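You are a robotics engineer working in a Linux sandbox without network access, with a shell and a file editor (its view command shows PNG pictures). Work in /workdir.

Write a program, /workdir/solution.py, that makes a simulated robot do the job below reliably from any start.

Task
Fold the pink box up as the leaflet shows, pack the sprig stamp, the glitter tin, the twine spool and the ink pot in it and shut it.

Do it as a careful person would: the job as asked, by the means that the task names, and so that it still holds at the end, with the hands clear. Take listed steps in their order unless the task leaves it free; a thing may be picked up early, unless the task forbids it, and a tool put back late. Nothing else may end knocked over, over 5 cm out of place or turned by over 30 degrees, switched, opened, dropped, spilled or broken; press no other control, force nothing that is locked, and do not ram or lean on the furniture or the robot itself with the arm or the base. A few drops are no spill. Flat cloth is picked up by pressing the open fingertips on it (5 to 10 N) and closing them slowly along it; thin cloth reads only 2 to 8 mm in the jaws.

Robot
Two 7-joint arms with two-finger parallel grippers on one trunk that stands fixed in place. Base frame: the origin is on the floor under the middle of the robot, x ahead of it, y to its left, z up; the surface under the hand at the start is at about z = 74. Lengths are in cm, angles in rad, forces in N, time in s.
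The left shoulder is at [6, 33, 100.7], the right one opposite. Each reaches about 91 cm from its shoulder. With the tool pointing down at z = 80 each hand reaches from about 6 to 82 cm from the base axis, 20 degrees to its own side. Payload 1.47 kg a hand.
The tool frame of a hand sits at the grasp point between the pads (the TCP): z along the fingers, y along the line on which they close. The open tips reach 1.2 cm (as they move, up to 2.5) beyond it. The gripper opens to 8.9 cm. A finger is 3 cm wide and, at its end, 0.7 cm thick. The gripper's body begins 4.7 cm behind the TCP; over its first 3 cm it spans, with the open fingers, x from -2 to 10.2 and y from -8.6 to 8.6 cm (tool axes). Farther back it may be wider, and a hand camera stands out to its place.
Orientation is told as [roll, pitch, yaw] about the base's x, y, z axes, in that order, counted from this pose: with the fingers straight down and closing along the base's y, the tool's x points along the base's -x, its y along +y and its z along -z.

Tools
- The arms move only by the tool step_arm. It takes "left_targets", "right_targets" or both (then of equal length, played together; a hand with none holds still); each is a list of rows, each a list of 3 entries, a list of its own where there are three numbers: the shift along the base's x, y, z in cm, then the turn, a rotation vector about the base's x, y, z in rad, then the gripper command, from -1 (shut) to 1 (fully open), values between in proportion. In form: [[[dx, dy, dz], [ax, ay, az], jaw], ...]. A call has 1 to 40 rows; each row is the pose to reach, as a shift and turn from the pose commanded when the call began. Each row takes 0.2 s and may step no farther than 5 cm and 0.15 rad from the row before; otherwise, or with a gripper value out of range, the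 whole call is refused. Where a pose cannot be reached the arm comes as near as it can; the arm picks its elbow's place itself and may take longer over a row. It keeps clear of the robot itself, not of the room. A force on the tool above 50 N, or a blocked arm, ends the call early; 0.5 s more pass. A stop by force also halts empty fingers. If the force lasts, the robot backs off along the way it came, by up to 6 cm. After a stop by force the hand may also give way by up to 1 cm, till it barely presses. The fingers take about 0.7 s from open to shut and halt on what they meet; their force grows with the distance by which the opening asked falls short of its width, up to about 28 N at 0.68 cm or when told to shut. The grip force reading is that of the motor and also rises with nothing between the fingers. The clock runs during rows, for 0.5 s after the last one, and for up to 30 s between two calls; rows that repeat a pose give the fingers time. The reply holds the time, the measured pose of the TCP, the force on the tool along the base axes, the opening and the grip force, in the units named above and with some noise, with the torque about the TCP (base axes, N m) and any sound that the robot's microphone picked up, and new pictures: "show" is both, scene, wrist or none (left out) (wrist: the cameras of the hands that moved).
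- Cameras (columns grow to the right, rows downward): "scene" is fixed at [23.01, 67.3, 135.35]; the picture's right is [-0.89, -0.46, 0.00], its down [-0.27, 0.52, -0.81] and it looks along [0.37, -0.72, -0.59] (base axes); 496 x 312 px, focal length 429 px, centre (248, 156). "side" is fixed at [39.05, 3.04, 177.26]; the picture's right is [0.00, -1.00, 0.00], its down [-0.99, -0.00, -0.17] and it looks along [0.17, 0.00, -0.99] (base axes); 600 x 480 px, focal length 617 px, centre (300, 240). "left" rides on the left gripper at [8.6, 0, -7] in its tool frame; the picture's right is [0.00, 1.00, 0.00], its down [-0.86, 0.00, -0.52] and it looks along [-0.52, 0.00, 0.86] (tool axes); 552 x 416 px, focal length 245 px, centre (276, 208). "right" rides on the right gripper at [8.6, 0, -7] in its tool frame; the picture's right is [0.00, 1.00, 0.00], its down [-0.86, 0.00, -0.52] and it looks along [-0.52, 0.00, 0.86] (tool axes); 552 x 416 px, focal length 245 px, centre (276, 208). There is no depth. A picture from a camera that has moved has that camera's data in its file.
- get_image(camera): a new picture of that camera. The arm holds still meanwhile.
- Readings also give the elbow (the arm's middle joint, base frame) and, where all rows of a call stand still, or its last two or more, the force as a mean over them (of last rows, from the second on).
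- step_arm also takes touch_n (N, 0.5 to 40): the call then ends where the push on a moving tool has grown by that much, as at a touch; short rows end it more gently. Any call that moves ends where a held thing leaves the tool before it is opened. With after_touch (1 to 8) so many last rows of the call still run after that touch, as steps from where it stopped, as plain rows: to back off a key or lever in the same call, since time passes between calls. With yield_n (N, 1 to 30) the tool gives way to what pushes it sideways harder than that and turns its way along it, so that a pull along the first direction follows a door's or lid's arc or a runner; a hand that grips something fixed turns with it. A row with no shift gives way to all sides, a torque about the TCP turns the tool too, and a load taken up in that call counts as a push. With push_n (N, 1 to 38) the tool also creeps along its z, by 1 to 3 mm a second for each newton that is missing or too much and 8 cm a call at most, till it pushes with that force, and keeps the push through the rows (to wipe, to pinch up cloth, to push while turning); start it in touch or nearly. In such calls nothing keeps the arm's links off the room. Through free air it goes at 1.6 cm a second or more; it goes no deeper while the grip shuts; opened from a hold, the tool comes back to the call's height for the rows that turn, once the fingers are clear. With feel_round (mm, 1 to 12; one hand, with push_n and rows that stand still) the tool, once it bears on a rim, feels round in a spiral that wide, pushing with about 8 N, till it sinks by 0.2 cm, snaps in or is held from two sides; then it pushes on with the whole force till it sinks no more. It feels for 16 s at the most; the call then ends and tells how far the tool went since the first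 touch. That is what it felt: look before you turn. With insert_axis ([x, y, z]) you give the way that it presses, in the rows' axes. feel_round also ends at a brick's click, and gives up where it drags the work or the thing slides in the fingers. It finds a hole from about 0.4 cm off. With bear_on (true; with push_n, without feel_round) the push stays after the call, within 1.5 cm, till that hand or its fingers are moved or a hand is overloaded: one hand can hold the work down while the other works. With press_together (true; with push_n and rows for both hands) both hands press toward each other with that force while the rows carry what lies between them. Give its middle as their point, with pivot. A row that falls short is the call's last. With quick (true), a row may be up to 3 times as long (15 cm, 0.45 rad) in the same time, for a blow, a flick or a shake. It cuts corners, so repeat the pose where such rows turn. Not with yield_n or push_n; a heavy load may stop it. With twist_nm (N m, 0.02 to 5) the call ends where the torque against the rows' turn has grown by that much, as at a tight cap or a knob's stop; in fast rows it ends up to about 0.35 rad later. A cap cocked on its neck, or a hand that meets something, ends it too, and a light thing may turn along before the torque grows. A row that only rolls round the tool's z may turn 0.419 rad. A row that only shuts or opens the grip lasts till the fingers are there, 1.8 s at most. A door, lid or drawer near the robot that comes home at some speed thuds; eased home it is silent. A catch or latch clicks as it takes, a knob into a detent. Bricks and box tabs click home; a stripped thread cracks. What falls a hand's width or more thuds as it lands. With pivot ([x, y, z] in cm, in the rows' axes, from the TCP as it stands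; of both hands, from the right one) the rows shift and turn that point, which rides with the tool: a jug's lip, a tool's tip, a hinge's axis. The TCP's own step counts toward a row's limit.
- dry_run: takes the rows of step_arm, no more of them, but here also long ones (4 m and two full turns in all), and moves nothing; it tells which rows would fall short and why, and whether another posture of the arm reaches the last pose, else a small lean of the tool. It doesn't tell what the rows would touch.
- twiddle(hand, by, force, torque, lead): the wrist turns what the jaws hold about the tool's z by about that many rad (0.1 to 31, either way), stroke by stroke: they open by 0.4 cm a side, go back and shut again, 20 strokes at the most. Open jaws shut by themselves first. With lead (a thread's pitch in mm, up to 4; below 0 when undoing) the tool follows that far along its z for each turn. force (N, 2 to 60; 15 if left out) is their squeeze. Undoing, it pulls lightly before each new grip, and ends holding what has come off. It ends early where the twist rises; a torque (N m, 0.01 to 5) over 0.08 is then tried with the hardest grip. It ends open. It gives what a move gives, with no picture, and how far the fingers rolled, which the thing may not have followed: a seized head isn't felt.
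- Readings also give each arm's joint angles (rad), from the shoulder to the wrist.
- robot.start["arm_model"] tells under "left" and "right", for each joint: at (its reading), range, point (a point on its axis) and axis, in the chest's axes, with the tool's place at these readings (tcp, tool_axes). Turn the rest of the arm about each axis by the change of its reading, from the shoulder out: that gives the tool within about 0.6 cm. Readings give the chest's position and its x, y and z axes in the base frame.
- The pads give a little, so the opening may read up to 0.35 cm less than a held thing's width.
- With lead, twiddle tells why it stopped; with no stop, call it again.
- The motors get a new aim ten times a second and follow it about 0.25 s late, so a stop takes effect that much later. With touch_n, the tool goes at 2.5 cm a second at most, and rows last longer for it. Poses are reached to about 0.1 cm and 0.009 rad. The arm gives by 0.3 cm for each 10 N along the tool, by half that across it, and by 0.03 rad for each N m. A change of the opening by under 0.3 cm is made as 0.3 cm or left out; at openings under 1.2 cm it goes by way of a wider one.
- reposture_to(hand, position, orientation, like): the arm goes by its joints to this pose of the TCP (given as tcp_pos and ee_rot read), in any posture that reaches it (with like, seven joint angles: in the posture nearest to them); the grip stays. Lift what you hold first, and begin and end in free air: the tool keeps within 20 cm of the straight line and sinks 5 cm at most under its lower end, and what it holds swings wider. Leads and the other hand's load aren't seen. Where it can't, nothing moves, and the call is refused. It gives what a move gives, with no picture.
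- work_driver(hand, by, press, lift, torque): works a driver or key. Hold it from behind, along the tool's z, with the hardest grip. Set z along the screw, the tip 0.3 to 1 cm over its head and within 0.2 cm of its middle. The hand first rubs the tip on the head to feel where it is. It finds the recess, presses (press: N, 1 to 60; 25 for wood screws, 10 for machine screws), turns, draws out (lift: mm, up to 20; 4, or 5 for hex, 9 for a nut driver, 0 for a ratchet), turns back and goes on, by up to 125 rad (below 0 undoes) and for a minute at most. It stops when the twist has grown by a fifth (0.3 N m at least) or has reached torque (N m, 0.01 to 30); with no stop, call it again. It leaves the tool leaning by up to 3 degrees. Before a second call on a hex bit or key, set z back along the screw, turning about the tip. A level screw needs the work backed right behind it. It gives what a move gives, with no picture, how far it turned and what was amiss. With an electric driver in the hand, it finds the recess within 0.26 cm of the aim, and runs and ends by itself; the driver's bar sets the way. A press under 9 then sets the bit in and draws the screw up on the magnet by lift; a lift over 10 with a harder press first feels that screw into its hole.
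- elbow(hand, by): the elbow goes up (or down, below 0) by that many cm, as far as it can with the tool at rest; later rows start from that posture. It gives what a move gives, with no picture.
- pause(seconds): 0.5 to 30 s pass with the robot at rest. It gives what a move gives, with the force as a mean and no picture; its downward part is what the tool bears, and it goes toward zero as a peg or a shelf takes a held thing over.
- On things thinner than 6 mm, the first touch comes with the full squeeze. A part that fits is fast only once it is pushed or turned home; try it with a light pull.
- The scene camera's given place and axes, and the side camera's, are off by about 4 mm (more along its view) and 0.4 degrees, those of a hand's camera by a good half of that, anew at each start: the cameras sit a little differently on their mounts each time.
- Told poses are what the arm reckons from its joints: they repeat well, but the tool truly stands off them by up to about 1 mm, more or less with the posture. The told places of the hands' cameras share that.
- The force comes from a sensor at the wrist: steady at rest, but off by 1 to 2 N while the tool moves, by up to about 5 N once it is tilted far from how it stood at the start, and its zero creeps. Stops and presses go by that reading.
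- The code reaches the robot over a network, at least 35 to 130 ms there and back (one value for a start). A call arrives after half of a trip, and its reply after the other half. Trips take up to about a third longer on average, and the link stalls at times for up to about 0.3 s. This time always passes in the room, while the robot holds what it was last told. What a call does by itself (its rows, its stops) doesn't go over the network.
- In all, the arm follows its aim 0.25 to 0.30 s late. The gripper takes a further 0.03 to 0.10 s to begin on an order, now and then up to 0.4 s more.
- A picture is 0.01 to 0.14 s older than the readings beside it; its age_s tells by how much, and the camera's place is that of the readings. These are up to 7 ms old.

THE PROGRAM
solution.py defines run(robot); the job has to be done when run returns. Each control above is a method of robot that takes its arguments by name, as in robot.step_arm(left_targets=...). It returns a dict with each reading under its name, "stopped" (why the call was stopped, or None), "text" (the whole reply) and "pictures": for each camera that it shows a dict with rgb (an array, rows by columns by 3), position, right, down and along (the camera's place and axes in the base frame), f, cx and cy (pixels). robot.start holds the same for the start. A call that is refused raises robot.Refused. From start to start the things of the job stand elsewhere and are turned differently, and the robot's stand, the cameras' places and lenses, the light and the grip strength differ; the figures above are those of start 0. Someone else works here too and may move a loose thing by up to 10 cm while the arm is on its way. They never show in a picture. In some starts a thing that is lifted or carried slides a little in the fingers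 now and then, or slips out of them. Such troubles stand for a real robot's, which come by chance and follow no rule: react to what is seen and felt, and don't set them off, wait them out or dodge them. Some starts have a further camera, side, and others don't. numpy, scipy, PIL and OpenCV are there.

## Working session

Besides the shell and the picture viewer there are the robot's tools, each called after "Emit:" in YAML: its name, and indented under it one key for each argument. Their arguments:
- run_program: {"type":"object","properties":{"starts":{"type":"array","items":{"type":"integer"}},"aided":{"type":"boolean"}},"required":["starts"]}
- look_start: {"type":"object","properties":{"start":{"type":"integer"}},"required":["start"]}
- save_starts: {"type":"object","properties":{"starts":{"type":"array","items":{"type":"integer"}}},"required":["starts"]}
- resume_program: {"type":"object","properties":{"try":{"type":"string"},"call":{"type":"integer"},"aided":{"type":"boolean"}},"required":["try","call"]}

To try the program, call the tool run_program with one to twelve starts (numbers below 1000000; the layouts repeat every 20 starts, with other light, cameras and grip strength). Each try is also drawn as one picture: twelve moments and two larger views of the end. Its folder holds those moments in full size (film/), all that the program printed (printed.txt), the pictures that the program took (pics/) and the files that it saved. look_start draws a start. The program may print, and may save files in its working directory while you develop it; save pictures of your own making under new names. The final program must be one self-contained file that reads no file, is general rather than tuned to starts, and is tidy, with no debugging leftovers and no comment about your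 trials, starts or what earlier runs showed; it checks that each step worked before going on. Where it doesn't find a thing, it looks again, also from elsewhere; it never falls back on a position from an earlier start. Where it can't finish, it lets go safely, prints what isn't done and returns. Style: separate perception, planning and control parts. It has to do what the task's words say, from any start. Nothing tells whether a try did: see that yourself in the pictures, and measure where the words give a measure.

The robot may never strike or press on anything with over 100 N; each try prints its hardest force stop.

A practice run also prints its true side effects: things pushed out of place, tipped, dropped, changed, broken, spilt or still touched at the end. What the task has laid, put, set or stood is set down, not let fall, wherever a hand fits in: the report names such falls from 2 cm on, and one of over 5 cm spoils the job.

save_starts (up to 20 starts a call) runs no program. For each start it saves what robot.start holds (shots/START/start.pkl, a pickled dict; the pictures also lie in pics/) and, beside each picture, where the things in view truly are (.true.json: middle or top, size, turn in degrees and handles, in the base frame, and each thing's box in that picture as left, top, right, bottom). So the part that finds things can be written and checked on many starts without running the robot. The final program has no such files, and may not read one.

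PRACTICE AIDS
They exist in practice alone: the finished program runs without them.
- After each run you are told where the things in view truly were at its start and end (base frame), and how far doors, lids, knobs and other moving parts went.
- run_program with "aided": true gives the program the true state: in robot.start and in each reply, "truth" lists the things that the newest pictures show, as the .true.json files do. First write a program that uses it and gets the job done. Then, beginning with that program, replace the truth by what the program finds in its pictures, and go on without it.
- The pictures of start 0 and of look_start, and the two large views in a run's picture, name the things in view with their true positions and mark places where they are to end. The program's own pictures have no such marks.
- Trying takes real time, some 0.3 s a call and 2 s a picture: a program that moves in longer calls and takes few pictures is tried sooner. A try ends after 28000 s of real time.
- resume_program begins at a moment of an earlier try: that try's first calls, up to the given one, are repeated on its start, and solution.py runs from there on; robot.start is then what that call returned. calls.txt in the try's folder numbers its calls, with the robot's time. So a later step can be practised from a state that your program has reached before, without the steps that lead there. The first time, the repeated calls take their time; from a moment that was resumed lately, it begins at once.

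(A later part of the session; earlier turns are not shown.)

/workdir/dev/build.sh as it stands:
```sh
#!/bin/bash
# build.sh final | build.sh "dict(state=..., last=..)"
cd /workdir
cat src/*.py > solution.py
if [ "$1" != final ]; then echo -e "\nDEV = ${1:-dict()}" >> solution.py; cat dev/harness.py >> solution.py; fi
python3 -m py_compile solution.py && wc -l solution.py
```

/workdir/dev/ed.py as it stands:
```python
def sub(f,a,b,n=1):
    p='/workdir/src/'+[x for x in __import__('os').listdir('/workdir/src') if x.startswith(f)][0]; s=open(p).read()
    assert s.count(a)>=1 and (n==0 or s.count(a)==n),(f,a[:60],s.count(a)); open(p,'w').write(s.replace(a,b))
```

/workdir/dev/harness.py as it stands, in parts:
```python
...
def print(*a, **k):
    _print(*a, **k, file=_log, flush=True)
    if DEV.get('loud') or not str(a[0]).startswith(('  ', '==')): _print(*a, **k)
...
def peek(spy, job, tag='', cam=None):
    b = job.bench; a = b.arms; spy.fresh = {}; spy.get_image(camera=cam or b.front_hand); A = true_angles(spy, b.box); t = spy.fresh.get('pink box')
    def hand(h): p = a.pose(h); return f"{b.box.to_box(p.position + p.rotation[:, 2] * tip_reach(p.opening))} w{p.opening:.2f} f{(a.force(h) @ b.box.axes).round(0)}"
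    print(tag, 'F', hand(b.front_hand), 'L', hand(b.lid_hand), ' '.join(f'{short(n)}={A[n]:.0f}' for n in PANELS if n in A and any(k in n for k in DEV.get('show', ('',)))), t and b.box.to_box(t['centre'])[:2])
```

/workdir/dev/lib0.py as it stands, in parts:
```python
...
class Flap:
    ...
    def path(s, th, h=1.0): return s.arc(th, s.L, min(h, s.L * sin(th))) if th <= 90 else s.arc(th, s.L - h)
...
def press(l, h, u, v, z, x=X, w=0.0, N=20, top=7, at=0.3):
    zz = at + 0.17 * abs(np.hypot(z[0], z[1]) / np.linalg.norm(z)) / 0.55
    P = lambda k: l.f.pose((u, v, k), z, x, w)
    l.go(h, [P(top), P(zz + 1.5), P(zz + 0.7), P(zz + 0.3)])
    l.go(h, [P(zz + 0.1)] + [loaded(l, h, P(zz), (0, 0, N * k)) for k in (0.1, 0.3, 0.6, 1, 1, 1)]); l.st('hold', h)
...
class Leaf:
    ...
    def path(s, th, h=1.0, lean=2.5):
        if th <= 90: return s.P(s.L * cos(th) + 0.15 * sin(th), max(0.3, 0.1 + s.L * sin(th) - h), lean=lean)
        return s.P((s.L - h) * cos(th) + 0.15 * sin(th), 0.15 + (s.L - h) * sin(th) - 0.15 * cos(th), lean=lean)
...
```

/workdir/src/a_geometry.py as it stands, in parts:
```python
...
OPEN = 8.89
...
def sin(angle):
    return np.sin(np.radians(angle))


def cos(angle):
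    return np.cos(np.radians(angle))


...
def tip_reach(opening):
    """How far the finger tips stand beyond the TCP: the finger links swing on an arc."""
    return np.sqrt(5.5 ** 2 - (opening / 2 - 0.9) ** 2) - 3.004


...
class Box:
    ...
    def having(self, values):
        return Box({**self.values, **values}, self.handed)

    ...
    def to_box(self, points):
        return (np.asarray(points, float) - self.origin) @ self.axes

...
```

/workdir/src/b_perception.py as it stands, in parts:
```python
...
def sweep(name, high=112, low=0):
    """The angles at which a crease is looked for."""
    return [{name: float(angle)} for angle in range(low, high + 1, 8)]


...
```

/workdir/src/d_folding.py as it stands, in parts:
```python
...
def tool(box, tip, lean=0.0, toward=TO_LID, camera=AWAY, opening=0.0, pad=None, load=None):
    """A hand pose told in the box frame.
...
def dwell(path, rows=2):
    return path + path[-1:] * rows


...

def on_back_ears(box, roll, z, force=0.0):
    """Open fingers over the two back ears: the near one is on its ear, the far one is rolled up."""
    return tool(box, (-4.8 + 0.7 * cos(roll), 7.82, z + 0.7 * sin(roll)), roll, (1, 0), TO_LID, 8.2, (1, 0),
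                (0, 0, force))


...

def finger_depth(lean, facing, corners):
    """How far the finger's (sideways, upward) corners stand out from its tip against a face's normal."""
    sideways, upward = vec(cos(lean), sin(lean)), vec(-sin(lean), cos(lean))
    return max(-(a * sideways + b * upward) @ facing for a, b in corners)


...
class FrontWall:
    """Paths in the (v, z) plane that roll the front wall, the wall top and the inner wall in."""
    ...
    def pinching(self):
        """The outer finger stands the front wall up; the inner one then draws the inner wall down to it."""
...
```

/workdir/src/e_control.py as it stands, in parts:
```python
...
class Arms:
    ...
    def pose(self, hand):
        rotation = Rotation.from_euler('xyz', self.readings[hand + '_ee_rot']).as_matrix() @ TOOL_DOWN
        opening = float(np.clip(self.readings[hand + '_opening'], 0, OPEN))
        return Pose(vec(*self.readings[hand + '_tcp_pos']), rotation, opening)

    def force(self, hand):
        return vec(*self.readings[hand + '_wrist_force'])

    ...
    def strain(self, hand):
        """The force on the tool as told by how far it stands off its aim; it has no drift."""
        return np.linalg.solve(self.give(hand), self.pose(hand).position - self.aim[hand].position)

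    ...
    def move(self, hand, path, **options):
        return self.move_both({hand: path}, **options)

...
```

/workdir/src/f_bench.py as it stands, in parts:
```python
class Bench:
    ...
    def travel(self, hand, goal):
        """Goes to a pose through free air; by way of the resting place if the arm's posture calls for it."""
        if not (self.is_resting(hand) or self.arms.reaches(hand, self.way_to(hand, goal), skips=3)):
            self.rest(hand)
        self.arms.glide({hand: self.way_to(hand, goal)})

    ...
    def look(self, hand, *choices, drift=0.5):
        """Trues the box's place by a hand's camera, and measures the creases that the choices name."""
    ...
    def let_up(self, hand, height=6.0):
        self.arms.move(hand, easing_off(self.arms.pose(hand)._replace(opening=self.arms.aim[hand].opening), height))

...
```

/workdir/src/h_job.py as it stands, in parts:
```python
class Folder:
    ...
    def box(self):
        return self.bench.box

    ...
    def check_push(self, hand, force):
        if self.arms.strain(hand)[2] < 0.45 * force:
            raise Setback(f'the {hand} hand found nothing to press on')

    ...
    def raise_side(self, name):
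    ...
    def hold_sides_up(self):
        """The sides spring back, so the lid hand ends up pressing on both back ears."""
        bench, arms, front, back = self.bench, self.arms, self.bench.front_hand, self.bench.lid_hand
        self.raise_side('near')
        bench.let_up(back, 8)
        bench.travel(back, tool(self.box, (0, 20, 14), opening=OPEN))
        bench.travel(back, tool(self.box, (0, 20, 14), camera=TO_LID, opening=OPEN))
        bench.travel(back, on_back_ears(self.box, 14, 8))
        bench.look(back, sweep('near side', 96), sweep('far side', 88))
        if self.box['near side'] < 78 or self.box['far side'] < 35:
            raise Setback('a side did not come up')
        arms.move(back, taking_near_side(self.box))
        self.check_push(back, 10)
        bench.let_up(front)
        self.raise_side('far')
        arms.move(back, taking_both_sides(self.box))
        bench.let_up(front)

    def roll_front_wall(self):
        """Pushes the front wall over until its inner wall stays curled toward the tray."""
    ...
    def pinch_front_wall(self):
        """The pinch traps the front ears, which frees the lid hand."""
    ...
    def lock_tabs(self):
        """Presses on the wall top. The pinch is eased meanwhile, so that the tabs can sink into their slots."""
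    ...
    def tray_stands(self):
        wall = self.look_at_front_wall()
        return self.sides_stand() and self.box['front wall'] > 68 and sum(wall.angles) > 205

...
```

Emit:
resume_program:
  try: "070_start4"
  call: 194
  aided: true

```text
start 4: the program ran to its end; ended at 497 s after 58 calls; force stops 0; side effects: none; picture: runs/074_start4/film.png
truly, at the start (base frame, cm): pink box middle [46.2, 12.5, 74.1], turned 180.0 degrees; sprig stamp middle [50.7, -25.9, 75.1], turned -114.0 degrees; pink box inside top [46.2, 12.3, 74.3], turned 180.0 degrees; glitter tin middle [54.2, 34.6, 75.0], turned 50.0 degrees; twine spool middle [60.2, -28.7, 75.0], turned -69.0 degrees; ink pot middle [51.9, 42.0, 75.0], turned 142.0 degrees; pink box inner wall middle [46.3, 28.0, 74.1], turned to 0.0 degrees (shut 90.0, open 0.0); pink box wall top middle [46.3, 25.5, 74.1], turned to -0.0 degrees (shut 90.0, open 0.0); pink box front wall middle [46.3, 22.9, 74.1], turned to -0.0 degrees (shut 90.0, open 0.0); pink box right lid wing middle [36.1, -8.1, 74.1], turned to 0.0 degrees (shut 90.0, open 0.0); pink box lid middle [46.1, -7.8, 74.1], turned to 0.0 degrees (shut 90.0, open 0.0); pink box right front ear middle [35.4, 23.2, 74.1], turned to -0.0 degrees (shut 90.0, open 0.0); pink box left front ear middle [57.2, 23.1, 74.1], turned to -0.0 degrees (shut 90.0, open 0.0); pink box lid flap middle [46.0, -17.3, 74.1], turned to 0.0 degrees (shut 90.0, open 0.0); pink box right back ear middle [35.2, 2.2, 74.1], turned to 0.0 degrees (shut 90.0, open 0.0); pink box back wall middle [46.1, 2.1, 74.1], turned to -0.0 degrees (shut 90.0, open 0.0)
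truly, at the end (base frame, cm): pink box middle [47.9, 5.9, 74.2], turned 178.0 degrees; sprig stamp middle [38.4, -38.2, 75.1], turned -115.0 degrees; pink box inside top [47.9, 5.8, 74.3], turned 178.0 degrees; glitter tin middle [54.2, 34.6, 75.0], turned 50.0 degrees; twine spool middle [61.6, -38.2, 75.0], turned -69.0 degrees; ink pot middle [51.9, 42.0, 75.0], turned 142.0 degrees; pink box wall top middle [48.1, 13.8, 78.6], turned to 92.2 degrees (shut 90.0, open 0.0); pink box front wall middle [48.1, 14.1, 76.4], turned to 89.3 degrees (shut 90.0, open 0.0); pink box inner wall middle [48.1, 13.4, 76.4], turned to 86.9 degrees (shut 90.0, open 0.0); pink box right front ear middle [42.3, 13.9, 76.4], turned to 89.6 degrees (shut 90.0, open 0.0); pink box left front ear middle [53.9, 13.6, 76.4], turned to 89.6 degrees (shut 90.0, open 0.0); pink box right side middle [39.2, 6.2, 76.4], turned to 89.4 degrees (shut 90.0, open 0.0); pink box left side middle [56.6, 5.7, 76.4], turned to 89.4 degrees (shut 90.0, open 0.0); pink box right back ear middle [41.5, -1.7, 76.4], turned to 90.1 degrees (shut 90.0, open 0.0); pink box left back ear middle [53.8, -2.0, 76.4], turned to 90.2 degrees (shut 90.0, open 0.0); pink box back wall middle [47.6, -4.5, 74.2], turned to -0.0 degrees (shut 90.0, open 0.0)
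truly, parts that move: pink box inner wall turns from 90 (shut) to 0 (open) degrees: 0 at the start, 0 to 112.9 on the way, 86.9 at the end; pink box wall top turns from 90 (shut) to 0 (open) degrees: -0 at the start, -0 to 93.8 on the way, 92.2 at the end; pink box front wall turns from 90 (shut) to 0 (open) degrees: -0 at the start, -0 to 90.5 on the way, 89.3 at the end; pink box right lid wing turns from 90 (shut) to 0 (open) degrees: 0 at the start, 0 to 0 on the way, 0 at the end; pink box lid turns from 90 (shut) to 0 (open) degrees: 0 at the start, 0 to 0 on the way, 0 at the end; pink box right front ear turns from 90 (shut) to 0 (open) degrees: -0 at the start, -0 to 90 on the way, 89.6 at the end; pink box left front ear turns from 90 (shut) to 0 (open) degrees: -0 at the start, -0 to 90 on the way, 89.6 at the end; pink box lid flap turns from 90 (shut) to 0 (open) degrees: 0 at the start, 0 to 0 on the way, 0 at the end
 w 8.89 f [0.1 1.2 4. ] strain [ 1.  -1.1  2.5]
F off tip [-0.28  6.11  4.  ] w 8.89 f [ 0.5 -0.   2.6] strain [ 1.2 -2.4  1.1]
near F [-0.79 -7.97 10.25] w8.89 f[ 1. -0.  0.] L [-0.28  6.11  4.  ] w8.89 f[ 0. -0.  3.] Fside=52 Fbe=90 Nside=92 Nbe=91 [ 0.14 -0.03]
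  look v1 c204 F ag 0.99 sd 0.04 err uv [-0.1  -0.02] yaw -0.5 Fside=50/52 ±1
far up tip [-0.54  6.18  3.81] w 8.89 f [-3.7  0.5  1. ] strain [-2.  -1.9 -0.6]
yaw22 roll5 tip [-0.38  6.24  4.24] w 8.89 f [ 0.8 -0.3  1. ] strain [-0.1 -0.8 -0.3]
yaw0 roll5 tip [-0.03  7.9   4.26] w 8.89 f [ 0.9 -0.2  1.2] strain [ 0.3 -0.9 -0. ]
yaw0 roll0 tip [0.09 7.87 4.06] w 8.89 f [ 0.8 -0.5  3.4] strain [ 0.7 -0.7  2.7]
both F [-0.74 -7.85  4.33] w8.89 f[-1. -0.  5.] L [0.09 7.87 4.06] w8.89 f[ 1. -1.  3.] Fside=88 Fbe=90 Nside=90 Nbe=88 [0.1  0.02]
z4.2 f10 tip [-0.07  7.87  3.87] w 8.89 f [ 0.5 -0.3  5.3] strain [ 1.1 -0.9  4.1]
z4.1 f15 tip [-0.23  7.91  3.63] w 8.89 f [ 0.4 -0.2  7.6] strain [-0.8 -0.3  7.8]
z4.0 f20 tip [-0.25  7.92  3.42] w 8.89 f [ 0.5 -0.6 10.3] strain [-0.2 -0.8 10.6]
z3.8 f20 tip [-0.24  7.91  3.4 ] w 8.89 f [-0.4  0.6 14.1] strain [-1.6  0.2 14.3]
z3.6 f20 tip [-0.24  7.88  3.38] w 8.89 f [-1.4  1.7 18.1] strain [-2.9  1.  17.8]
F off tip [-0.24  7.86  3.37] w 8.89 f [-1.6  1.1 18. ] strain [-2.7  0.7 17.5]
p F [-0.67 -8.01 10.1 ] w8.89 f[ 1. -1. -0.] L [-0.24  7.86  3.37] w8.89 f[-2.  1. 18.] Fside=92 Fbe=91 Nside=92 Nbe=88 [0.1  0.02]
  look v2 c219 F ag 0.98 sd 0.11 err uv [-0.09  0.07] yaw -1.2 front_wall=28/25 wall_top=9/14 inner_wall=1/1 Fside=102/92 Nside=93/92 ±7 ±1 ±2 ±7 ±7
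  look v3 c225 F ag 0.96 sd 0.19 err uv [-0.18  0.09] yaw -1.8 front_wall=52/51 wall_top=47/41 inner_wall=45/55 Fside=95/92 Nside=94/92 ±2 ±1 ±2 ±6 ±7
rolled tip [-0.08  7.69  3.35] w 8.89 f [-1.2  0.1 16.9] strain [-2.  -0.7 16.5]
p F [ -0.19 -14.05  11.95] w8.89 f[ 1. -1.  0.] L [-0.08  7.69  3.35] w8.89 f[-1.  0. 17.] Fside=92 Fbe=92 Nside=92 Nbe=89 [ 0.18 -0.09]
p F [ 4.52 -7.79  1.65] w0.96 f[ 2. -0.  3.] L [-0.11  7.66 11.27] w8.89 f[-0. -0. -0.] Fside=88 Fbe=90 Nside=88 Nbe=90 [0.19 0.11]
   [236] right hand out of reach, approached as far as the arm can: row 1
   [237] reposture right [ 0.2  -0.33 -0.04  1.97  0.03  1.63 -2.81] 
   [240] heard: click, click
   [249] reposture_to REFUSED it found no way there; nothing moved
  look v4 c252 F ag 0.99 sd 0.04 err uv [-0.04  0.13] yaw -0.3 front_wall=89/89 wall_top=90/92 inner_wall=90/87 Fside=90/89 Nside=90/89 ±1 ±1 ±2 ±10 ±10
True
```

```bash
cd /workdir; head -14 runs/074_start4/printed.txt
```

```text
z4.6 f0 tip [-0.26  6.12  4.57] w 8.89 f [-0.5  1.7  0.6] strain [ 1.6 -1.  -1.3]
z4.4 f0 tip [-0.27  6.14  4.4 ] w 8.89 f [-0.3  1.9  0.7] strain [ 1.  -0.5 -0.5]
z4.3 f3 tip [-0.26  6.14  4.34] w 8.89 f [-0.3  0.8  3.2] strain [-0.  -0.3  3.2]
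z4.2 f6 tip [-0.24  6.18  4.06] w 8.89 f [0.1 1.2 4. ] strain [ 1.  -1.1  2.5]
F off tip [-0.28  6.11  4.  ] w 8.89 f [ 0.5 -0.   2.6] strain [ 1.2 -2.4  1.1]
near F [-0.79 -7.97 10.25] w8.89 f[ 1. -0.  0.] L [-0.28  6.11  4.  ] w8.89 f[ 0. -0.  3.] Fside=52 Fbe=90 Nside=92 Nbe=91 [ 0.14 -0.03]
  look v1 c204 F ag 0.99 sd 0.04 err uv [-0.1  -0.02] yaw -0.5 Fside=50/52 ±1
far up tip [-0.54  6.18  3.81] w 8.89 f [-3.7  0.5  1. ] strain [-2.  -1.9 -0.6]
yaw22 roll5 tip [-0.38  6.24  4.24] w 8.89 f [ 0.8 -0.3  1. ] strain [-0.1 -0.8 -0.3]
yaw0 roll5 tip [-0.03  7.9   4.26] w 8.89 f [ 0.9 -0.2  1.2] strain [ 0.3 -0.9 -0. ]
yaw0 roll0 tip [0.09 7.87 4.06] w 8.89 f [ 0.8 -0.5  3.4] strain [ 0.7 -0.7  2.7]
both F [-0.74 -7.85  4.33] w8.89 f[-1. -0.  5.] L [0.09 7.87 4.06] w8.89 f[ 1. -1.  3.] Fside=88 Fbe=90 Nside=90 Nbe=88 [0.1  0.02]
z4.2 f10 tip [-0.07  7.87  3.87] w 8.89 f [ 0.5 -0.3  5.3] strain [ 1.1 -0.9  4.1]
z4.1 f15 tip [-0.23  7.91  3.63] w 8.89 f [ 0.4 -0.2  7.6] strain [-0.8 -0.3  7.8]
```

```bash
cd /workdir; python3 - <<'E'
exec(open('/workdir/dev/ed.py').read())
s = open('src/d_folding.py').read()
a, b = s.index('def on_back_ears'), s.index('def finger_depth')
s = s[:a] + '''def on_back_ears(box, z, force=0.0, swing=0.0):
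    """Open fingers over the two back ears. A swing takes the far finger aside and the near one outward."""
    along = (cos(swing), -sin(swing))
    return tool(box, (-OPEN / 2 - swing / 29, 7.82, z), 0, along, (sin(swing), cos(swing)), OPEN, along, (0, 0, force))


def taking_near_side(box):
    stages = [(6, 0), (5, 0), (4.7, 0), (4.5, 0), (4.35, 3), (4.3, 6), (4.2, 8)]
    return dwell([on_back_ears(box, z, force, 22) for z, force in stages])


def taking_both_sides(box):
    """The near finger eases off while the far one swings over its ear; then both press."""
    stages = [(4.4, 3, 22), (4.75, 0, 22), (4.75, 0, 15), (4.75, 0, 7), (4.75, 0, 0), (4.7, 0, 0), (4.3, 2, 0),
              (4.0, 4, 0), (3.7, 7, 0), (3.4, 10, 0), (3.3, 15, 0), (3.2, 20, 0)]
    return dwell([on_back_ears(box, *stage) for stage in stages])


''' + s[b:]
open('src/d_folding.py', 'w').write(s)
sub('h', "on_back_ears(self.box, 14, 8))", "on_back_ears(self.box, 8, swing=22))")
sub('h', "self.check_push(back, 10)", "self.check_push(back, 6)")
sub('h', """        arms.move(back, taking_both_sides(self.box))
""", """        arms.move(back, taking_both_sides(self.box))
        self.check_push(back, 20)
""")
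E
cat > dev/x.py <<'E'
def rep(tag):
    p = arms.pose(L); tip = bench.box.to_box(p.position + p.rotation[:, 2] * tip_reach(p.opening))
    print(tag, 'tip', tip, 'w %.2f' % p.opening, 'f', (arms.force(L) @ bench.box.axes).round(1), 'strain', (arms.strain(L) @ bench.box.axes).round(1))
bench.travel(L, on_back_ears(bench.box, 8, swing=22))
bench.look(L, sweep('near side', 96), sweep('far side', 88))
arms.move(L, taking_near_side(bench.box)); rep('near')
bench.let_up(F)
folder.raise_side('far'); rep('far up')
arms.move(L, taking_both_sides(bench.box)); rep('both')
bench.let_up(F); peek(spy, job, 'p', L)
folder.roll_front_wall(); peek(spy, job, 'rolled', L)
keep = bench.box; bench.look(L, drift=1.0); bench.box = keep
folder.pinch_front_wall(); peek(spy, job, 'pinched', L)
folder.lock_tabs(); print(folder.tray_stands())
E
dev/build.sh "dict(state='/workdir/runs/070_start2/v038.pkl', snippet='/workdir/dev/x.py', loud=True, show=('side','ear', 'wall'))"
```

```text
2211 solution.py
```

Emit:
resume_program:
  try: "070_start2"
  call: 176
  aided: true

```text
start 2: the program ran to its end; ended at 401 s after 5 calls; force stops 1, the hardest at 53 N; side effects: none; picture: runs/075_start2/film.png
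truly, at the start (base frame, cm): pink box middle [45.3, 9.8, 74.1], turned -165.0 degrees; sprig stamp middle [57.6, -39.5, 75.1], turned 161.0 degrees; pink box inside top [45.4, 9.6, 74.3], turned -165.0 degrees; glitter tin middle [73.2, 34.6, 75.0], turned -118.0 degrees; twine spool middle [66.6, -26.3, 75.0], turned -157.0 degrees; ink pot middle [49.7, 40.0, 75.0], turned -156.0 degrees; pink box right lid wing middle [41.2, -12.7, 74.1], turned to 0.0 degrees (shut 90.0, open 0.0); pink box lid middle [50.7, -9.8, 74.1], turned to 0.0 degrees (shut 90.0, open 0.0); pink box back wall middle [48.1, -0.3, 74.1], turned to -0.0 degrees (shut 90.0, open 0.0); pink box right back ear middle [37.5, -3.1, 74.1], turned to 0.0 degrees (shut 90.0, open 0.0); pink box lid flap middle [53.2, -18.9, 74.1], turned to 0.0 degrees (shut 90.0, open 0.0); pink box left lid wing middle [60.3, -7.5, 74.1], turned to 0.0 degrees (shut 90.0, open 0.0); pink box left back ear middle [58.5, 2.7, 74.1], turned to 0.0 degrees (shut 90.0, open 0.0); pink box right side middle [34.8, 6.9, 74.1], turned to 0.0 degrees (shut 90.0, open 0.0); pink box front wall middle [42.6, 19.8, 74.1], turned to -0.0 degrees (shut 90.0, open 0.0); pink box wall top middle [41.9, 22.3, 74.1], turned to -0.0 degrees (shut 90.0, open 0.0)
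truly, at the end (base frame, cm): pink box middle [43.8, 7.6, 74.2], turned -179.0 degrees; sprig stamp middle [57.6, -39.5, 75.1], turned 161.0 degrees; pink box inside top [43.8, 7.4, 74.3], turned -179.0 degrees; glitter tin middle [73.2, 34.6, 75.0], turned -118.0 degrees; twine spool middle [66.6, -26.3, 75.0], turned -157.0 degrees; ink pot middle [49.7, 40.0, 75.0], turned -156.0 degrees; pink box right front ear middle [36.0, 15.6, 77.7], turned to 84.9 degrees (shut 90.0, open 0.0); pink box front wall middle [43.7, 17.9, 74.6], turned to 11.8 degrees (shut 90.0, open 0.0); pink box inner wall middle [43.7, 22.2, 77.1], turned to 1.3 degrees (shut 90.0, open 0.0); pink box right back ear middle [36.0, -0.7, 77.5], turned to 82.3 degrees (shut 90.0, open 0.0); pink box wall top middle [43.7, 20.4, 75.3], turned to 32.2 degrees (shut 90.0, open 0.0); pink box back wall middle [44.0, -2.9, 74.1], turned to -0.0 degrees (shut 90.0, open 0.0); pink box left back ear middle [51.9, -0.2, 77.5], turned to 88.2 degrees (shut 90.0, open 0.0); pink box right side middle [33.8, 7.5, 76.0], turned to 53.6 degrees (shut 90.0, open 0.0); pink box left front ear middle [51.5, 15.5, 77.7], turned to 88.9 degrees (shut 90.0, open 0.0); pink box left side middle [53.8, 7.7, 76.0], turned to 53.1 degrees (shut 90.0, open 0.0)
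truly, parts that move: pink box right lid wing turns from 90 (shut) to 0 (open) degrees: 0 at the start, 0 to 0 on the way, 0 at the end; pink box lid turns from 90 (shut) to 0 (open) degrees: 0 at the start, 0 to 0 on the way, -0 at the end; pink box back wall turns from 90 (shut) to 0 (open) degrees: -0 at the start, -1.5 to -0 on the way, -0 at the end; pink box right back ear turns from 90 (shut) to 0 (open) degrees: 0 at the start, 0 to 150.4 on the way, 82.3 at the end; pink box lid flap turns from 90 (shut) to 0 (open) degrees: 0 at the start, 0 to 0 on the way, 0 at the end; pink box left lid wing turns from 90 (shut) to 0 (open) degrees: 0 at the start, -0.1 to 0 on the way, -0 at the end; pink box left back ear turns from 90 (shut) to 0 (open) degrees: 0 at the start, 0 to 148.2 on the way, 88.2 at the end; pink box right side turns from 90 (shut) to 0 (open) degrees: 0 at the start, 0 to 92 on the way, 53.6 at the end
  look v1 c179 L ag 0.99 sd 0.06 err uv [-0.09  0.25] yaw 0.1 wall_top=15/32 inner_wall=16/1 Fside=56/53 Nside=93/92 ±1 ±2
near tip [-0.52  5.91  5.36] w 8.88 f [-1.7  4.2 25.7] strain [ 0.6  2.4 28.2]
   [181] stopped in row 5 (right hand): the force on the tool passed its limit at 53 N (the readings are from after the stop) (hand on the other arm); the commanded pose is now the measured one
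^^^^^^^^^^^^^^^^^^^^^^^^^^^^^^^^^^^^^^^^^^^^^^^^^^^^^^^^^^^^^^^^^^^^^^^^^^^^^^^^^^^^^^^^^^^^^^^^^^^^^^^^^^^^^^^^^^^^^^^^^^^^^^^^^^^^^^^
  File "<string>", line 7, in <module>
  File "solution.py", line 1477, in let_up
    self.arms.move(hand, easing_off(self.arms.pose(hand)._replace(opening=self.arms.aim[hand].opening), height))
    ~~~~~~~~~~~~~~^^^^^^^^^^^^^^^^^^^^^^^^^^^^^^^^^^^^^^^^^^^^^^^^^^^^^^^^^^^^^^^^^^^^^^^^^^^^^^^^^^^^^^^^^^^^^^
  File "solution.py", line 1316, in move
    return self.move_both({hand: path}, **options)
           ~~~~~~~~~~~~~~^^^^^^^^^^^^^^^^^^^^^^^^^
  File "solution.py", line 1307, in move_both
    raise Setback(reason or 'a hand does not reach that far')
<run_path>.Setback: stopped in row 5 (right hand): the force on the tool passed its limit at 53 N (the readings are from after the stop) (hand on the other arm); the commanded pose is now the measured one
```

```bash
cd /workdir; head -8 runs/075_start2/printed.txt | cut -c1-200
```

```text
  look v1 c179 L ag 0.99 sd 0.06 err uv [-0.09  0.25] yaw 0.1 wall_top=15/32 inner_wall=16/1 Fside=56/53 Nside=93/92 ±1 ±2
near tip [-0.52  5.91  5.36] w 8.88 f [-1.7  4.2 25.7] strain [ 0.6  2.4 28.2]
   [181] stopped in row 5 (right hand): the force on the tool passed its limit at 53 N (the readings are from after the stop) (hand on the other arm); the commanded pose is now the measured one
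^^^^^^^^^^^^^^^^^^^^^^^^^^^^^^^^^^^^^^^^^^^^^^^^^^^^^^^^^^^^^^^^^^^^^^^^^^^^^^^^^^^^^^^^^^^^^^^^^^^^^^^^^^^^^^^^^^^^^^^^^^^^^^^^^^^^^^^
  File "<string>", line 7, in <module>
  File "solution.py", line 1477, in let_up
    self.arms.move(hand, easing_off(self.arms.pose(hand)._replace(opening=self.arms.aim[hand].opening), height))
    ~~~~~~~~~~~~~~^^^^^^^^^^^^^^^^^^^^^^^^^^^^^^^^^^^^^^^^^^^^^^^^^^^^^^^^^^^^^^^^^^^^^^^^^^^^^^^^^^^^^^^^^^^^^^
```

```bash
cd /workdir; python3 - <<'E'
exec(open('/workdir/dev/ed.py').read())
sub('d', """    along = (cos(swing), -sin(swing))
    return tool(box, (-OPEN / 2 - swing / 29, 7.82, z), 0, along, (sin(swing), cos(swing)), OPEN, along, (0, 0, force))""",
"""    pad, camera = (cos(swing), sin(swing)), (-sin(swing), cos(swing))
    return tool(box, (-OPEN / 2 - swing / 29, 7.82, z), camera=camera, opening=OPEN, pad=pad, load=(0, 0, force))""")
sub('d', "A swing takes the far finger aside and the near one outward.", "A swing takes the far finger toward the lid and the near one outward.")
E
dev/build.sh "dict(state='/workdir/runs/070_start2/v038.pkl', snippet='/workdir/dev/x.py', loud=True, show=('side','ear', 'wall'))"
```

```text
2211 solution.py
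```

Emit:
resume_program:
  try: "070_start2"
  call: 176
  aided: true

```text
start 2: the program ran to its end; ended at 491 s after 49 calls; force stops 0; side effects: none; picture: runs/076_start2/film.png
truly, at the start (base frame, cm): pink box middle [45.3, 9.8, 74.1], turned -165.0 degrees; sprig stamp middle [57.6, -39.5, 75.1], turned 161.0 degrees; pink box inside top [45.4, 9.6, 74.3], turned -165.0 degrees; glitter tin middle [73.2, 34.6, 75.0], turned -118.0 degrees; twine spool middle [66.6, -26.3, 75.0], turned -157.0 degrees; ink pot middle [49.7, 40.0, 75.0], turned -156.0 degrees; pink box right lid wing middle [41.2, -12.7, 74.1], turned to 0.0 degrees (shut 90.0, open 0.0); pink box lid middle [50.7, -9.8, 74.1], turned to 0.0 degrees (shut 90.0, open 0.0); pink box back wall middle [48.1, -0.3, 74.1], turned to -0.0 degrees (shut 90.0, open 0.0); pink box right back ear middle [37.5, -3.1, 74.1], turned to 0.0 degrees (shut 90.0, open 0.0); pink box lid flap middle [53.2, -18.9, 74.1], turned to 0.0 degrees (shut 90.0, open 0.0); pink box left lid wing middle [60.3, -7.5, 74.1], turned to 0.0 degrees (shut 90.0, open 0.0); pink box left back ear middle [58.5, 2.7, 74.1], turned to 0.0 degrees (shut 90.0, open 0.0); pink box right side middle [34.8, 6.9, 74.1], turned to 0.0 degrees (shut 90.0, open 0.0); pink box front wall middle [42.6, 19.8, 74.1], turned to -0.0 degrees (shut 90.0, open 0.0); pink box wall top middle [41.9, 22.3, 74.1], turned to -0.0 degrees (shut 90.0, open 0.0)
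truly, at the end (base frame, cm): pink box middle [42.8, 6.9, 74.2], turned -177.0 degrees; sprig stamp middle [57.6, -39.5, 75.1], turned 161.0 degrees; pink box inside top [42.8, 6.7, 74.3], turned -177.0 degrees; glitter tin middle [73.2, 34.6, 75.0], turned -118.0 degrees; twine spool middle [66.6, -26.3, 75.0], turned -157.0 degrees; ink pot middle [49.7, 40.0, 75.0], turned -156.0 degrees; pink box wall top middle [42.3, 14.7, 78.6], turned to 92.2 degrees (shut 90.0, open 0.0); pink box front wall middle [42.3, 15.1, 76.4], turned to 89.4 degrees (shut 90.0, open 0.0); pink box inner wall middle [42.4, 14.4, 76.4], turned to 86.9 degrees (shut 90.0, open 0.0); pink box left front ear middle [48.2, 15.0, 76.4], turned to 89.6 degrees (shut 90.0, open 0.0); pink box right front ear middle [36.5, 14.4, 76.4], turned to 89.6 degrees (shut 90.0, open 0.0); pink box left side middle [51.4, 7.4, 76.4], turned to 89.4 degrees (shut 90.0, open 0.0); pink box right side middle [34.1, 6.4, 76.4], turned to 89.4 degrees (shut 90.0, open 0.0); pink box right back ear middle [37.1, -1.2, 76.4], turned to 89.7 degrees (shut 90.0, open 0.0); pink box left back ear middle [49.3, -0.7, 76.4], turned to 88.1 degrees (shut 90.0, open 0.0); pink box back wall middle [43.3, -3.5, 74.2], turned to -0.0 degrees (shut 90.0, open 0.0)
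truly, parts that move: pink box right lid wing turns from 90 (shut) to 0 (open) degrees: 0 at the start, 0 to 0 on the way, 0 at the end; pink box lid turns from 90 (shut) to 0 (open) degrees: 0 at the start, 0 to 0 on the way, 0 at the end; pink box back wall turns from 90 (shut) to 0 (open) degrees: -0 at the start, -0.1 to -0 on the way, -0 at the end; pink box right back ear turns from 90 (shut) to 0 (open) degrees: 0 at the start, 0 to 90 on the way, 89.7 at the end; pink box lid flap turns from 90 (shut) to 0 (open) degrees: 0 at the start, 0 to 0 on the way, 0 at the end; pink box left lid wing turns from 90 (shut) to 0 (open) degrees: 0 at the start, 0 to 0 on the way, 0 at the end; pink box left back ear turns from 90 (shut) to 0 (open) degrees: 0 at the start, 0 to 88.3 on the way, 88.1 at the end; pink box right side turns from 90 (shut) to 0 (open) degrees: 0 at the start, 0 to 92 on the way, 89.4 at the end
  look v1 c179 L ag 1.00 sd 0.08 err uv [-0.03  0.4 ] yaw -0.3 wall_top=15/32 inner_wall=16/1 Fside=61/? Nside=93/92 ±1 ±5
near tip [-1.2   9.41  4.16] w 8.89 f [-1.9 -1.   7.9] strain [-1.8 -0.6  8.1]
  look v2 c184 F ag 0.99 sd 0.05 err uv [-0.22  0.03] yaw -0.3 wall_top=15/32 inner_wall=16/1 Fside=54/? ±1
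far up tip [-1.11  9.78  4.14] w 8.89 f [-1.8 -1.   7.5] strain [-1.6 -0.8  7.6]
both tip [-0.08  7.85  2.99] w 8.89 f [ 0.2 -0.2 15.5] strain [ 0.3 -0.3 15.7]
p F [-0.71 -7.73 10.3 ] w8.88 f[ 0. -0. -0.] L [-0.06  7.87  2.96] w8.89 f[ 1. -0. 14.] front_wall=12 wall_top=32 inner_wall=1 back_wall=0 Fside=92 Ffe=90 Fbe=87 Nside=92 Nfe=90 Nbe=89 [ 0.22 -0.03]
  look v3 c191 F ag 0.98 sd 0.08 err uv [-0.    0.03] yaw -0.2 front_wall=16/12 wall_top=15/32 inner_wall=16/1 Fside=90/92 Nside=91/92 ±5 ±1 ±2 ±7 ±7
  look v4 c197 F ag 0.90 sd 0.15 err uv [-0.03  0.15] yaw -0.0 front_wall=51/51 wall_top=42/42 inner_wall=51/54 Fside=88/92 Nside=92/92 ±0 ±1 ±2 ±6 ±7
rolled F [  0.09 -14.06  11.97] w8.88 f[0. 0. 0.] L [-0.27  7.83  2.83] w8.89 f[ 1. -0. 12.] front_wall=51 wall_top=42 inner_wall=54 back_wall=0 Fside=92 Ffe=90 Fbe=85 Nside=92 Nbe=88 [ 0.03 -0.15]
  look v5 c199 L ag 0.99 sd 0.04 err uv [-0.16  0.06] yaw 0.6 
pinched F [ 4.48 -7.66  1.58] w0.92 f[0. 0. 0.] L [-0.39  7.92 10.69] w8.88 f[ 1. -0. -1.] front_wall=90 wall_top=68 inner_wall=112 back_wall=-0 Fside=88 Ffe=90 Fbe=88 Nside=88 Nfe=90 Nbe=90 [0.02 0.15]
   [209] right hand out of reach, approached as far as the arm can: row 1
   [210] reposture right [ 0.2  -0.33 -0.05  1.97  0.03  1.63 -2.81] 
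   [213] heard: click, click
   [221] right hand out of reach, approached as far as the arm can: row 1
   [222] reposture right [ 0.21 -0.33 -0.06  1.97  0.03  1.63 -2.81] 
  look v6 c225 F ag 0.99 sd 0.04 err uv [-0.27  0.13] yaw -0.3 front_wall=90/89 wall_top=90/92 inner_wall=90/87 Fside=88/89 Nside=93/89 ±1 ±1 ±3 ±10 ±10
True
```

```bash
cd /workdir; head -8 runs/076_start2/printed.txt | cut -c1-200
```

```text
  look v1 c179 L ag 1.00 sd 0.08 err uv [-0.03  0.4 ] yaw -0.3 wall_top=15/32 inner_wall=16/1 Fside=61/? Nside=93/92 ±1 ±5
near tip [-1.2   9.41  4.16] w 8.89 f [-1.9 -1.   7.9] strain [-1.8 -0.6  8.1]
  look v2 c184 F ag 0.99 sd 0.05 err uv [-0.22  0.03] yaw -0.3 wall_top=15/32 inner_wall=16/1 Fside=54/? ±1
far up tip [-1.11  9.78  4.14] w 8.89 f [-1.8 -1.   7.5] strain [-1.6 -0.8  7.6]
both tip [-0.08  7.85  2.99] w 8.89 f [ 0.2 -0.2 15.5] strain [ 0.3 -0.3 15.7]
p F [-0.71 -7.73 10.3 ] w8.88 f[ 0. -0. -0.] L [-0.06  7.87  2.96] w8.89 f[ 1. -0. 14.] front_wall=12 wall_top=32 inner_wall=1 back_wall=0 Fside=92 Ffe=90 Fbe=87 Nside=92 Nfe=90 Nbe=89 [ 0.22 -0.03]
  look v3 c191 F ag 0.98 sd 0.08 err uv [-0.    0.03] yaw -0.2 front_wall=16/12 wall_top=15/32 inner_wall=16/1 Fside=90/92 Nside=91/92 ±5 ±1 ±2 ±7 ±7
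  look v4 c197 F ag 0.90 sd 0.15 err uv [-0.03  0.15] yaw -0.0 front_wall=51/51 wall_top=42/42 inner_wall=51/54 Fside=88/92 Nside=92/92 ±0 ±1 ±2 ±6 ±7
```

```bash
cd /workdir; cat dev/load.py | head -30; python3 - <<'E'
import pickle, glob, numpy as np, re, os
np.set_printoptions(precision=1, suppress=True)
import sys; sys.path.insert(0,'dev')
for run in ('062','065','070'):
  for d in sorted(glob.glob(f'runs/{run}_start*')):
    out=[]
    for m in re.finditer(r'look v(\d+) c\d+ F .*front_wall=\S+ wall_top.* Fside=\d+/(9\d|8\d) .*Nside=\d+/(9\d|8\d)', open(d+'/log.txt').read()):
        f=f'{d}/v{int(m.group(1)):03d}.pkl'
        if not os.path.exists(f): continue
        try: S=pickle.load(open(f,'rb'))
        except Exception as e: continue
        L='left' if S['name']=='right' else 'right'
        z=S['rd'][L+'_tcp_pos'][2]-74-1.2
        if z<6: out.append('z%.2f f%s'%(z, np.array(S['rd'][L+'_wrist_force'])))
    print(d[5:], ' | '.join(out[:3]))
E
```

```text
import glob,json,pickle,sys,time
for f in sorted(glob.glob('/workdir/src/*.py')): exec(compile(open(f).read(),f,'exec'))
np.set_printoptions(precision=2,suppress=True,linewidth=200)
from PIL import Image
def pose_of(rd,h): return Pose(np.array(rd[h+'_tcp_pos']),Rotation.from_euler('xyz',rd[h+'_ee_rot']).as_matrix()@TOOL_DOWN,max(0,rd[h+'_opening']))
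def view_of(pic,rd,name,cam): return View(pic,cam,pose_of(rd,name) if name in HANDS else None,[pose_of(rd,h) for h in HANDS if h!=name])
def truth_of(s):
    T={}
    for f in glob.glob(f'/workdir/shots/{s}/pics/*.true.json'):
        for t in json.load(open(f))['things']: T[t['name']]=t
    return T
def rundir(r):
    r,_,s=str(r).partition(':'); return glob.glob(f'/workdir/runs/{int(r):03d}_start{s or chr(42)}')[0]
def saved(r,k,cams=None):
    S=pickle.load(open(f'{rundir(r)}/v{k:03d}.pkl','rb')); c=(cams or {}).get(S['name'])
    if c is None: c=Camera(); c.mount,c.white=S['cams'][S['name']]
    S['view']=view_of(S['pic'],S['rd'],S['name'],c); S['box']=Box(*S['box'])
    if S['room']:
        lf=Leaflet(0,0,0); lf.origin,lf.axes=S['room'][1:]; S['room']=Room(*S['room'][0],lf)
    return S
def overlay(view,pic,box=None,room=None,items=(),k=2):
    im=cv2.resize(np.asarray(pic['rgb'],np.uint8),None,fx=k,fy=k,interpolation=cv2.INTER_CUBIC)
    m=cv2.resize(view.clear.astype(np.uint8),None,fx=k,fy=k,interpolation=0); cv2.drawContours(im,cv2.findContours(m,cv2.RETR_LIST,2)[0],-1,(255,255,0),1)
    eye,ax=view.placement()
    def poly(P,c):
        for a,b in zip(P,np.roll(P,-1,0)):
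            q=a+(b-a)*np.linspace(0,1,12)[:,None]; q=q[(q-eye)@ax[:,2]>1]
            if len(q)>1: cv2.polylines(im,[np.round(((view.pixels(q)+.5)*k-.5)*8).astype(np.int32)],False,c,1,cv2.LINE_AA,3)
    if box:
        for P in box.outlines(eye).values(): poly(P,(0,60,255))
062_start10 
062_start12 z2.92 f[ 0.5 -0.3 13.3] | z2.75 f[ 0.6 -0.4 10.9]
062_start15 z3.32 f[-3.3  0.3 22.2] | z3.29 f[-3.   0.3 21.2]
062_start16 z2.61 f[ 1.2 -0.4 10.8] | z2.49 f[ 1.5 -0.5  9.2]
062_start18 z3.33 f[-3.5  0.  23.5] | z3.31 f[-2.7 -0.2 23.1]
062_start3 z2.85 f[ 0.3 -0.6 14.4] | z2.73 f[ 0.2 -0.5 12.8]
062_start7 z3.29 f[-3.3  0.1 24. ] | z3.27 f[-2.8  0.5 23.2]
062_start8 z3.32 f[-2.5 -0.2 21.8] | z3.30 f[-2.4  0.  20.8]
065_start10 z2.77 f[ 0.2  0.6 14.1] | z2.66 f[ 0.3  0.2 12.7]
065_start11 z3.38 f[-3.8 -0.1 25.2] | z3.33 f[-3.1 -0.4 24.5]
065_start13 z3.40 f[-3.9 -0.4 24.5] | z3.37 f[-3.   0.3 23.7]
065_start15 z3.29 f[-4.   0.5 24.3] | z3.26 f[-3.1  0.6 23.9]
065_start2 z3.28 f[-2.7 -0.9 22.4] | z3.26 f[-1.9 -0.2 21.6]
065_start3 z2.70 f[ 0.4 -0.5 13.5] | z2.55 f[ 0.7 -0.6 11.4] | z2.29 f[ 0.9 -0.2  9.8]
065_start4 z3.35 f[-2.7  0.1 22.2] | z3.33 f[-2.7 -0.7 22.6]
065_start5 z3.36 f[-2.4 -0.6 23.6] | z3.31 f[-2.4 -0.8 23.5]
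065_start6 z3.06 f[ 0.2  0.1 16.7] | z2.87 f[ 0.1  0.2 13.4]
065_start7 z3.29 f[-4.  -0.4 24.5] | z3.05 f[-0.9  0.4 18.4]
070_start14 z2.75 f[ 0.  -0.1  8.8] | z2.63 f[ 0.  -0.2  6.4]
070_start15 z2.76 f[-0.4  0.4  9.2] | z2.71 f[0.2 0.6 7.6]
070_start17 z2.71 f[0.9 0.2 8.9] | z2.51 f[ 0.2 -0.8  6.4]
070_start19 
070_start2 z2.74 f[0.8 0.3 8.1] | z2.68 f[1.1 0.3 6.8] | z2.78 f[1.3 0.4 8. ]
070_start20 z2.66 f[-1.   0.7  8.4] | z2.49 f[-0.1  0.2  6.1] | z2.43 f[-1.1  0.4  5.6]
070_start21 z2.81 f[-0.2 -0.5  9.8] | z2.72 f[ 0.2 -0.3  8.2] | z2.62 f[-1.1  0.2  7.3]
070_start36 z2.76 f[ 0.8 -0.8  8.5] | z2.59 f[ 1.2 -0.2  6.2]
070_start4 z2.71 f[ 0.2 -0.1  8.7] | z2.57 f[ 0.2 -0.2  6.6] | z2.75 f[ 0.3 -0.1  8.2]
070_start9 z2.91 f[ 0.2 -0.4  9.9] | z2.78 f[ 0.  -0.2  8. ]
```

```bash
cd /workdir; cat > dev/x.py <<'E'
def rep(tag):
    p = arms.pose(L); tip = bench.box.to_box(p.position + p.rotation[:, 2] * tip_reach(p.opening))
    print(tag, 'tip', tip, 'w %.2f' % p.opening, 'f', (arms.force(L) @ bench.box.axes).round(1), 'strain', (arms.strain(L) @ bench.box.axes).round(1))
def pose(z, force=0, swing=0, roll=0, u=-5.1):
    pad, camera = (cos(swing), sin(swing)), (-sin(swing), cos(swing))
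    return tool(bench.box, (u, 7.82, z), roll, pad, camera, OPEN, pad, (0, 0, force))
bench.travel(L, on_back_ears(bench.box, 8, swing=22))
bench.look(L, sweep('near side', 96), sweep('far side', 88))
arms.move(L, dwell([pose(z, f, 22) for z, f in [(6, 0), (5, 0), (4.7, 0), (4.5, 0), (4.35, 3), (4.3, 6), (4.2, 8)]])); rep('near')
bench.let_up(F)
keep = bench.box; folder.raise_side('far'); rep('far up'); bench.box = keep.having({'far side': 90.0})
arms.move(L, dwell([pose(4.2, 8, s, r) for s, r in ((22, 2), (22, 4), (15, 4), (7, 4), (0, 4), (0, 2), (0, 0))])); rep('over')
for r in (-2, -4, -6, -8):
    arms.move(L, [pose(4.2, 8, 0, r)] * 3); rep(f'roll {r}')
for z, f in ((4.1, 14), (4.0, 20), (3.9, 25)):
    arms.move(L, [pose(z, f, 0, -8)] * 3); rep(f'z {z}')
bench.let_up(F); peek(spy, job, 'p', L)
folder.roll_front_wall(); peek(spy, job, 'rolled', L)
arms.move(F, FrontWall(bench.box).pinching()); peek(spy, job, 'pinched', L)
E
dev/build.sh "dict(state='/workdir/runs/070_start2/v038.pkl', snippet='/workdir/dev/x.py', loud=True, show=('side','ear', 'wall'))"
```

```text
2211 solution.py
```

Emit:
resume_program:
  try: "070_start2"
  call: 176
  aided: true

```text
start 2: the program ran to its end; ended at 454 s after 32 calls; force stops 0; side effects: kit box front is still touched; kit box inner is still touched; kit box right back ear is still touched; kit box left back ear is still touched; picture: runs/077_start2/film.png
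truly, at the start (base frame, cm): pink box middle [45.3, 9.8, 74.1], turned -165.0 degrees; sprig stamp middle [57.6, -39.5, 75.1], turned 161.0 degrees; pink box inside top [45.4, 9.6, 74.3], turned -165.0 degrees; glitter tin middle [73.2, 34.6, 75.0], turned -118.0 degrees; twine spool middle [66.6, -26.3, 75.0], turned -157.0 degrees; ink pot middle [49.7, 40.0, 75.0], turned -156.0 degrees; pink box right lid wing middle [41.2, -12.7, 74.1], turned to 0.0 degrees (shut 90.0, open 0.0); pink box lid middle [50.7, -9.8, 74.1], turned to 0.0 degrees (shut 90.0, open 0.0); pink box back wall middle [48.1, -0.3, 74.1], turned to -0.0 degrees (shut 90.0, open 0.0); pink box right back ear middle [37.5, -3.1, 74.1], turned to 0.0 degrees (shut 90.0, open 0.0); pink box lid flap middle [53.2, -18.9, 74.1], turned to 0.0 degrees (shut 90.0, open 0.0); pink box left lid wing middle [60.3, -7.5, 74.1], turned to 0.0 degrees (shut 90.0, open 0.0); pink box left back ear middle [58.5, 2.7, 74.1], turned to 0.0 degrees (shut 90.0, open 0.0); pink box right side middle [34.8, 6.9, 74.1], turned to 0.0 degrees (shut 90.0, open 0.0); pink box front wall middle [42.6, 19.8, 74.1], turned to -0.0 degrees (shut 90.0, open 0.0); pink box wall top middle [41.9, 22.3, 74.1], turned to -0.0 degrees (shut 90.0, open 0.0)
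truly, at the end (base frame, cm): pink box middle [43.0, 7.0, 74.1], turned -176.0 degrees; sprig stamp middle [57.6, -39.5, 75.1], turned 161.0 degrees; pink box inside top [43.1, 6.8, 74.3], turned -176.0 degrees; glitter tin middle [73.2, 34.6, 75.0], turned -118.0 degrees; twine spool middle [66.6, -26.3, 75.0], turned -157.0 degrees; ink pot middle [49.7, 40.0, 75.0], turned -156.0 degrees; pink box left front ear middle [48.3, 15.1, 76.3], turned to 89.9 degrees (shut 90.0, open 0.0); pink box wall top middle [42.6, 14.8, 78.8], turned to 65.4 degrees (shut 90.0, open 0.0); pink box inner wall middle [42.6, 14.5, 76.7], turned to 114.4 degrees (shut 90.0, open 0.0); pink box front wall middle [42.5, 15.1, 76.4], turned to 90.5 degrees (shut 90.0, open 0.0); pink box back wall middle [43.7, -3.4, 74.1], turned to 0.0 degrees (shut 90.0, open 0.0); pink box right back ear middle [37.5, -1.2, 76.3], turned to 90.0 degrees (shut 90.0, open 0.0); pink box left back ear middle [49.5, -0.3, 76.3], turned to 92.4 degrees (shut 90.0, open 0.0); pink box left side middle [51.6, 7.5, 76.4], turned to 92.0 degrees (shut 90.0, open 0.0); pink box right front ear middle [36.9, 14.4, 76.3], turned to 90.0 degrees (shut 90.0, open 0.0); pink box right side middle [34.5, 6.5, 76.4], turned to 92.0 degrees (shut 90.0, open 0.0)
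truly, parts that move: pink box right lid wing turns from 90 (shut) to 0 (open) degrees: 0 at the start, 0 to 0 on the way, 0 at the end; pink box lid turns from 90 (shut) to 0 (open) degrees: 0 at the start, 0 to 0 on the way, -0 at the end; pink box back wall turns from 90 (shut) to 0 (open) degrees: -0 at the start, -0 to -0 on the way, 0 at the end; pink box right back ear turns from 90 (shut) to 0 (open) degrees: 0 at the start, 0 to 90.2 on the way, 90 at the end; pink box lid flap turns from 90 (shut) to 0 (open) degrees: 0 at the start, 0 to 0 on the way, 0 at the end; pink box left lid wing turns from 90 (shut) to 0 (open) degrees: 0 at the start, 0 to 0 on the way, 0 at the end; pink box left back ear turns from 90 (shut) to 0 (open) degrees: 0 at the start, 0 to 92.4 on the way, 92.4 at the end; pink box right side turns from 90 (shut) to 0 (open) degrees: 0 at the start, 0 to 92 on the way, 92 at the end
  look v1 c179 L ag 1.00 sd 0.08 err uv [-0.03  0.4 ] yaw -0.3 wall_top=15/32 inner_wall=16/1 Fside=61/? Nside=93/92 ±1 ±5
near tip [-1.07  9.42  4.19] w 8.89 f [-2.  -0.8  8.3] strain [-1.6 -0.5  8.5]
  look v2 c184 F ag 1.00 sd 0.05 err uv [-0.2 -0. ] yaw -0.3 wall_top=15/32 inner_wall=16/1 Fside=54/? ±1
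far up tip [-1.    9.82  4.17] w 8.89 f [-1.7 -0.9  7.8] strain [-1.4 -0.4  8.1]
over tip [-0.8   7.84  4.01] w 8.89 f [-0.7  0.2  5.3] strain [-1.1 -0.1  4.9]
roll -2 tip [-0.75  7.9   3.92] w 8.89 f [-0.2 -0.1  5.8] strain [-1.1  1.   6.6]
roll -4 tip [-0.69  7.85  3.8 ] w 8.89 f [0.1 0.5 7.1] strain [0.1 0.1 6.5]
roll -6 tip [-0.62  7.85  3.68] w 8.89 f [ 0.8 -0.3  6.7] strain [ 1.3 -0.2  6.6]
roll -8 tip [-0.52  7.81  3.67] w 8.89 f [1.5 0.4 9. ] strain [ 2.3 -0.4  8.6]
z 4.1 tip [-0.52  7.78  3.64] w 8.89 f [-0.3  1.3 16.6] strain [ 1.8 -0.4 16.1]
z 4.0 tip [-0.57  7.73  3.6 ] w 8.89 f [-1.   1.1 23.4] strain [ 0.4 -0.4 23.7]
z 3.9 tip [-0.57  7.71  3.58] w 8.89 f [-2.8  1.  29.1] strain [-0.3 -0.1 30.5]
p F [-0.74 -8.11 10.2 ] w8.88 f[ 0. -0.  0.] L [-0.59  7.7   3.57] w8.89 f[-2.  0. 29.] front_wall=12 wall_top=32 inner_wall=1 back_wall=0 Fside=92 Ffe=90 Fbe=91 Nside=92 Nfe=90 Nbe=90 [ 0.13 -0.39]
  look v3 c198 F ag 0.96 sd 0.10 err uv [-0.04  0.18] yaw -0.4 front_wall=16/12 wall_top=14/32 inner_wall=14/1 Fside=97/92 Nside=92/92 ±11 ±1 ±3 ±7 ±8
  look v4 c204 F ag 0.98 sd 0.14 err uv [-0.03  0.05] yaw -0.8 front_wall=52/51 wall_top=38/40 inner_wall=52/53 Fside=94/92 Nside=93/92 ±7 ±1 ±2 ±6 ±7
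rolled F [ -0.01 -13.81  11.96] w8.88 f[0. 0. 0.] L [-1.04  8.03  3.39] w8.89 f[-3. -0. 26.] front_wall=51 wall_top=40 inner_wall=53 back_wall=0 Fside=92 Ffe=90 Fbe=91 Nside=92 Nbe=90 [ 0.03 -0.05]
pinched F [ 4.66 -7.9   1.77] w0.92 f[ 2. -4.  3.] L [-1.2   8.05  3.23] w8.89 f[-3. -0. 24.] front_wall=90 wall_top=65 inner_wall=114 back_wall=0 Fside=92 Ffe=90 Fbe=92 Nside=92 Nfe=90 Nbe=90 [ 0.13 -0.04]
```

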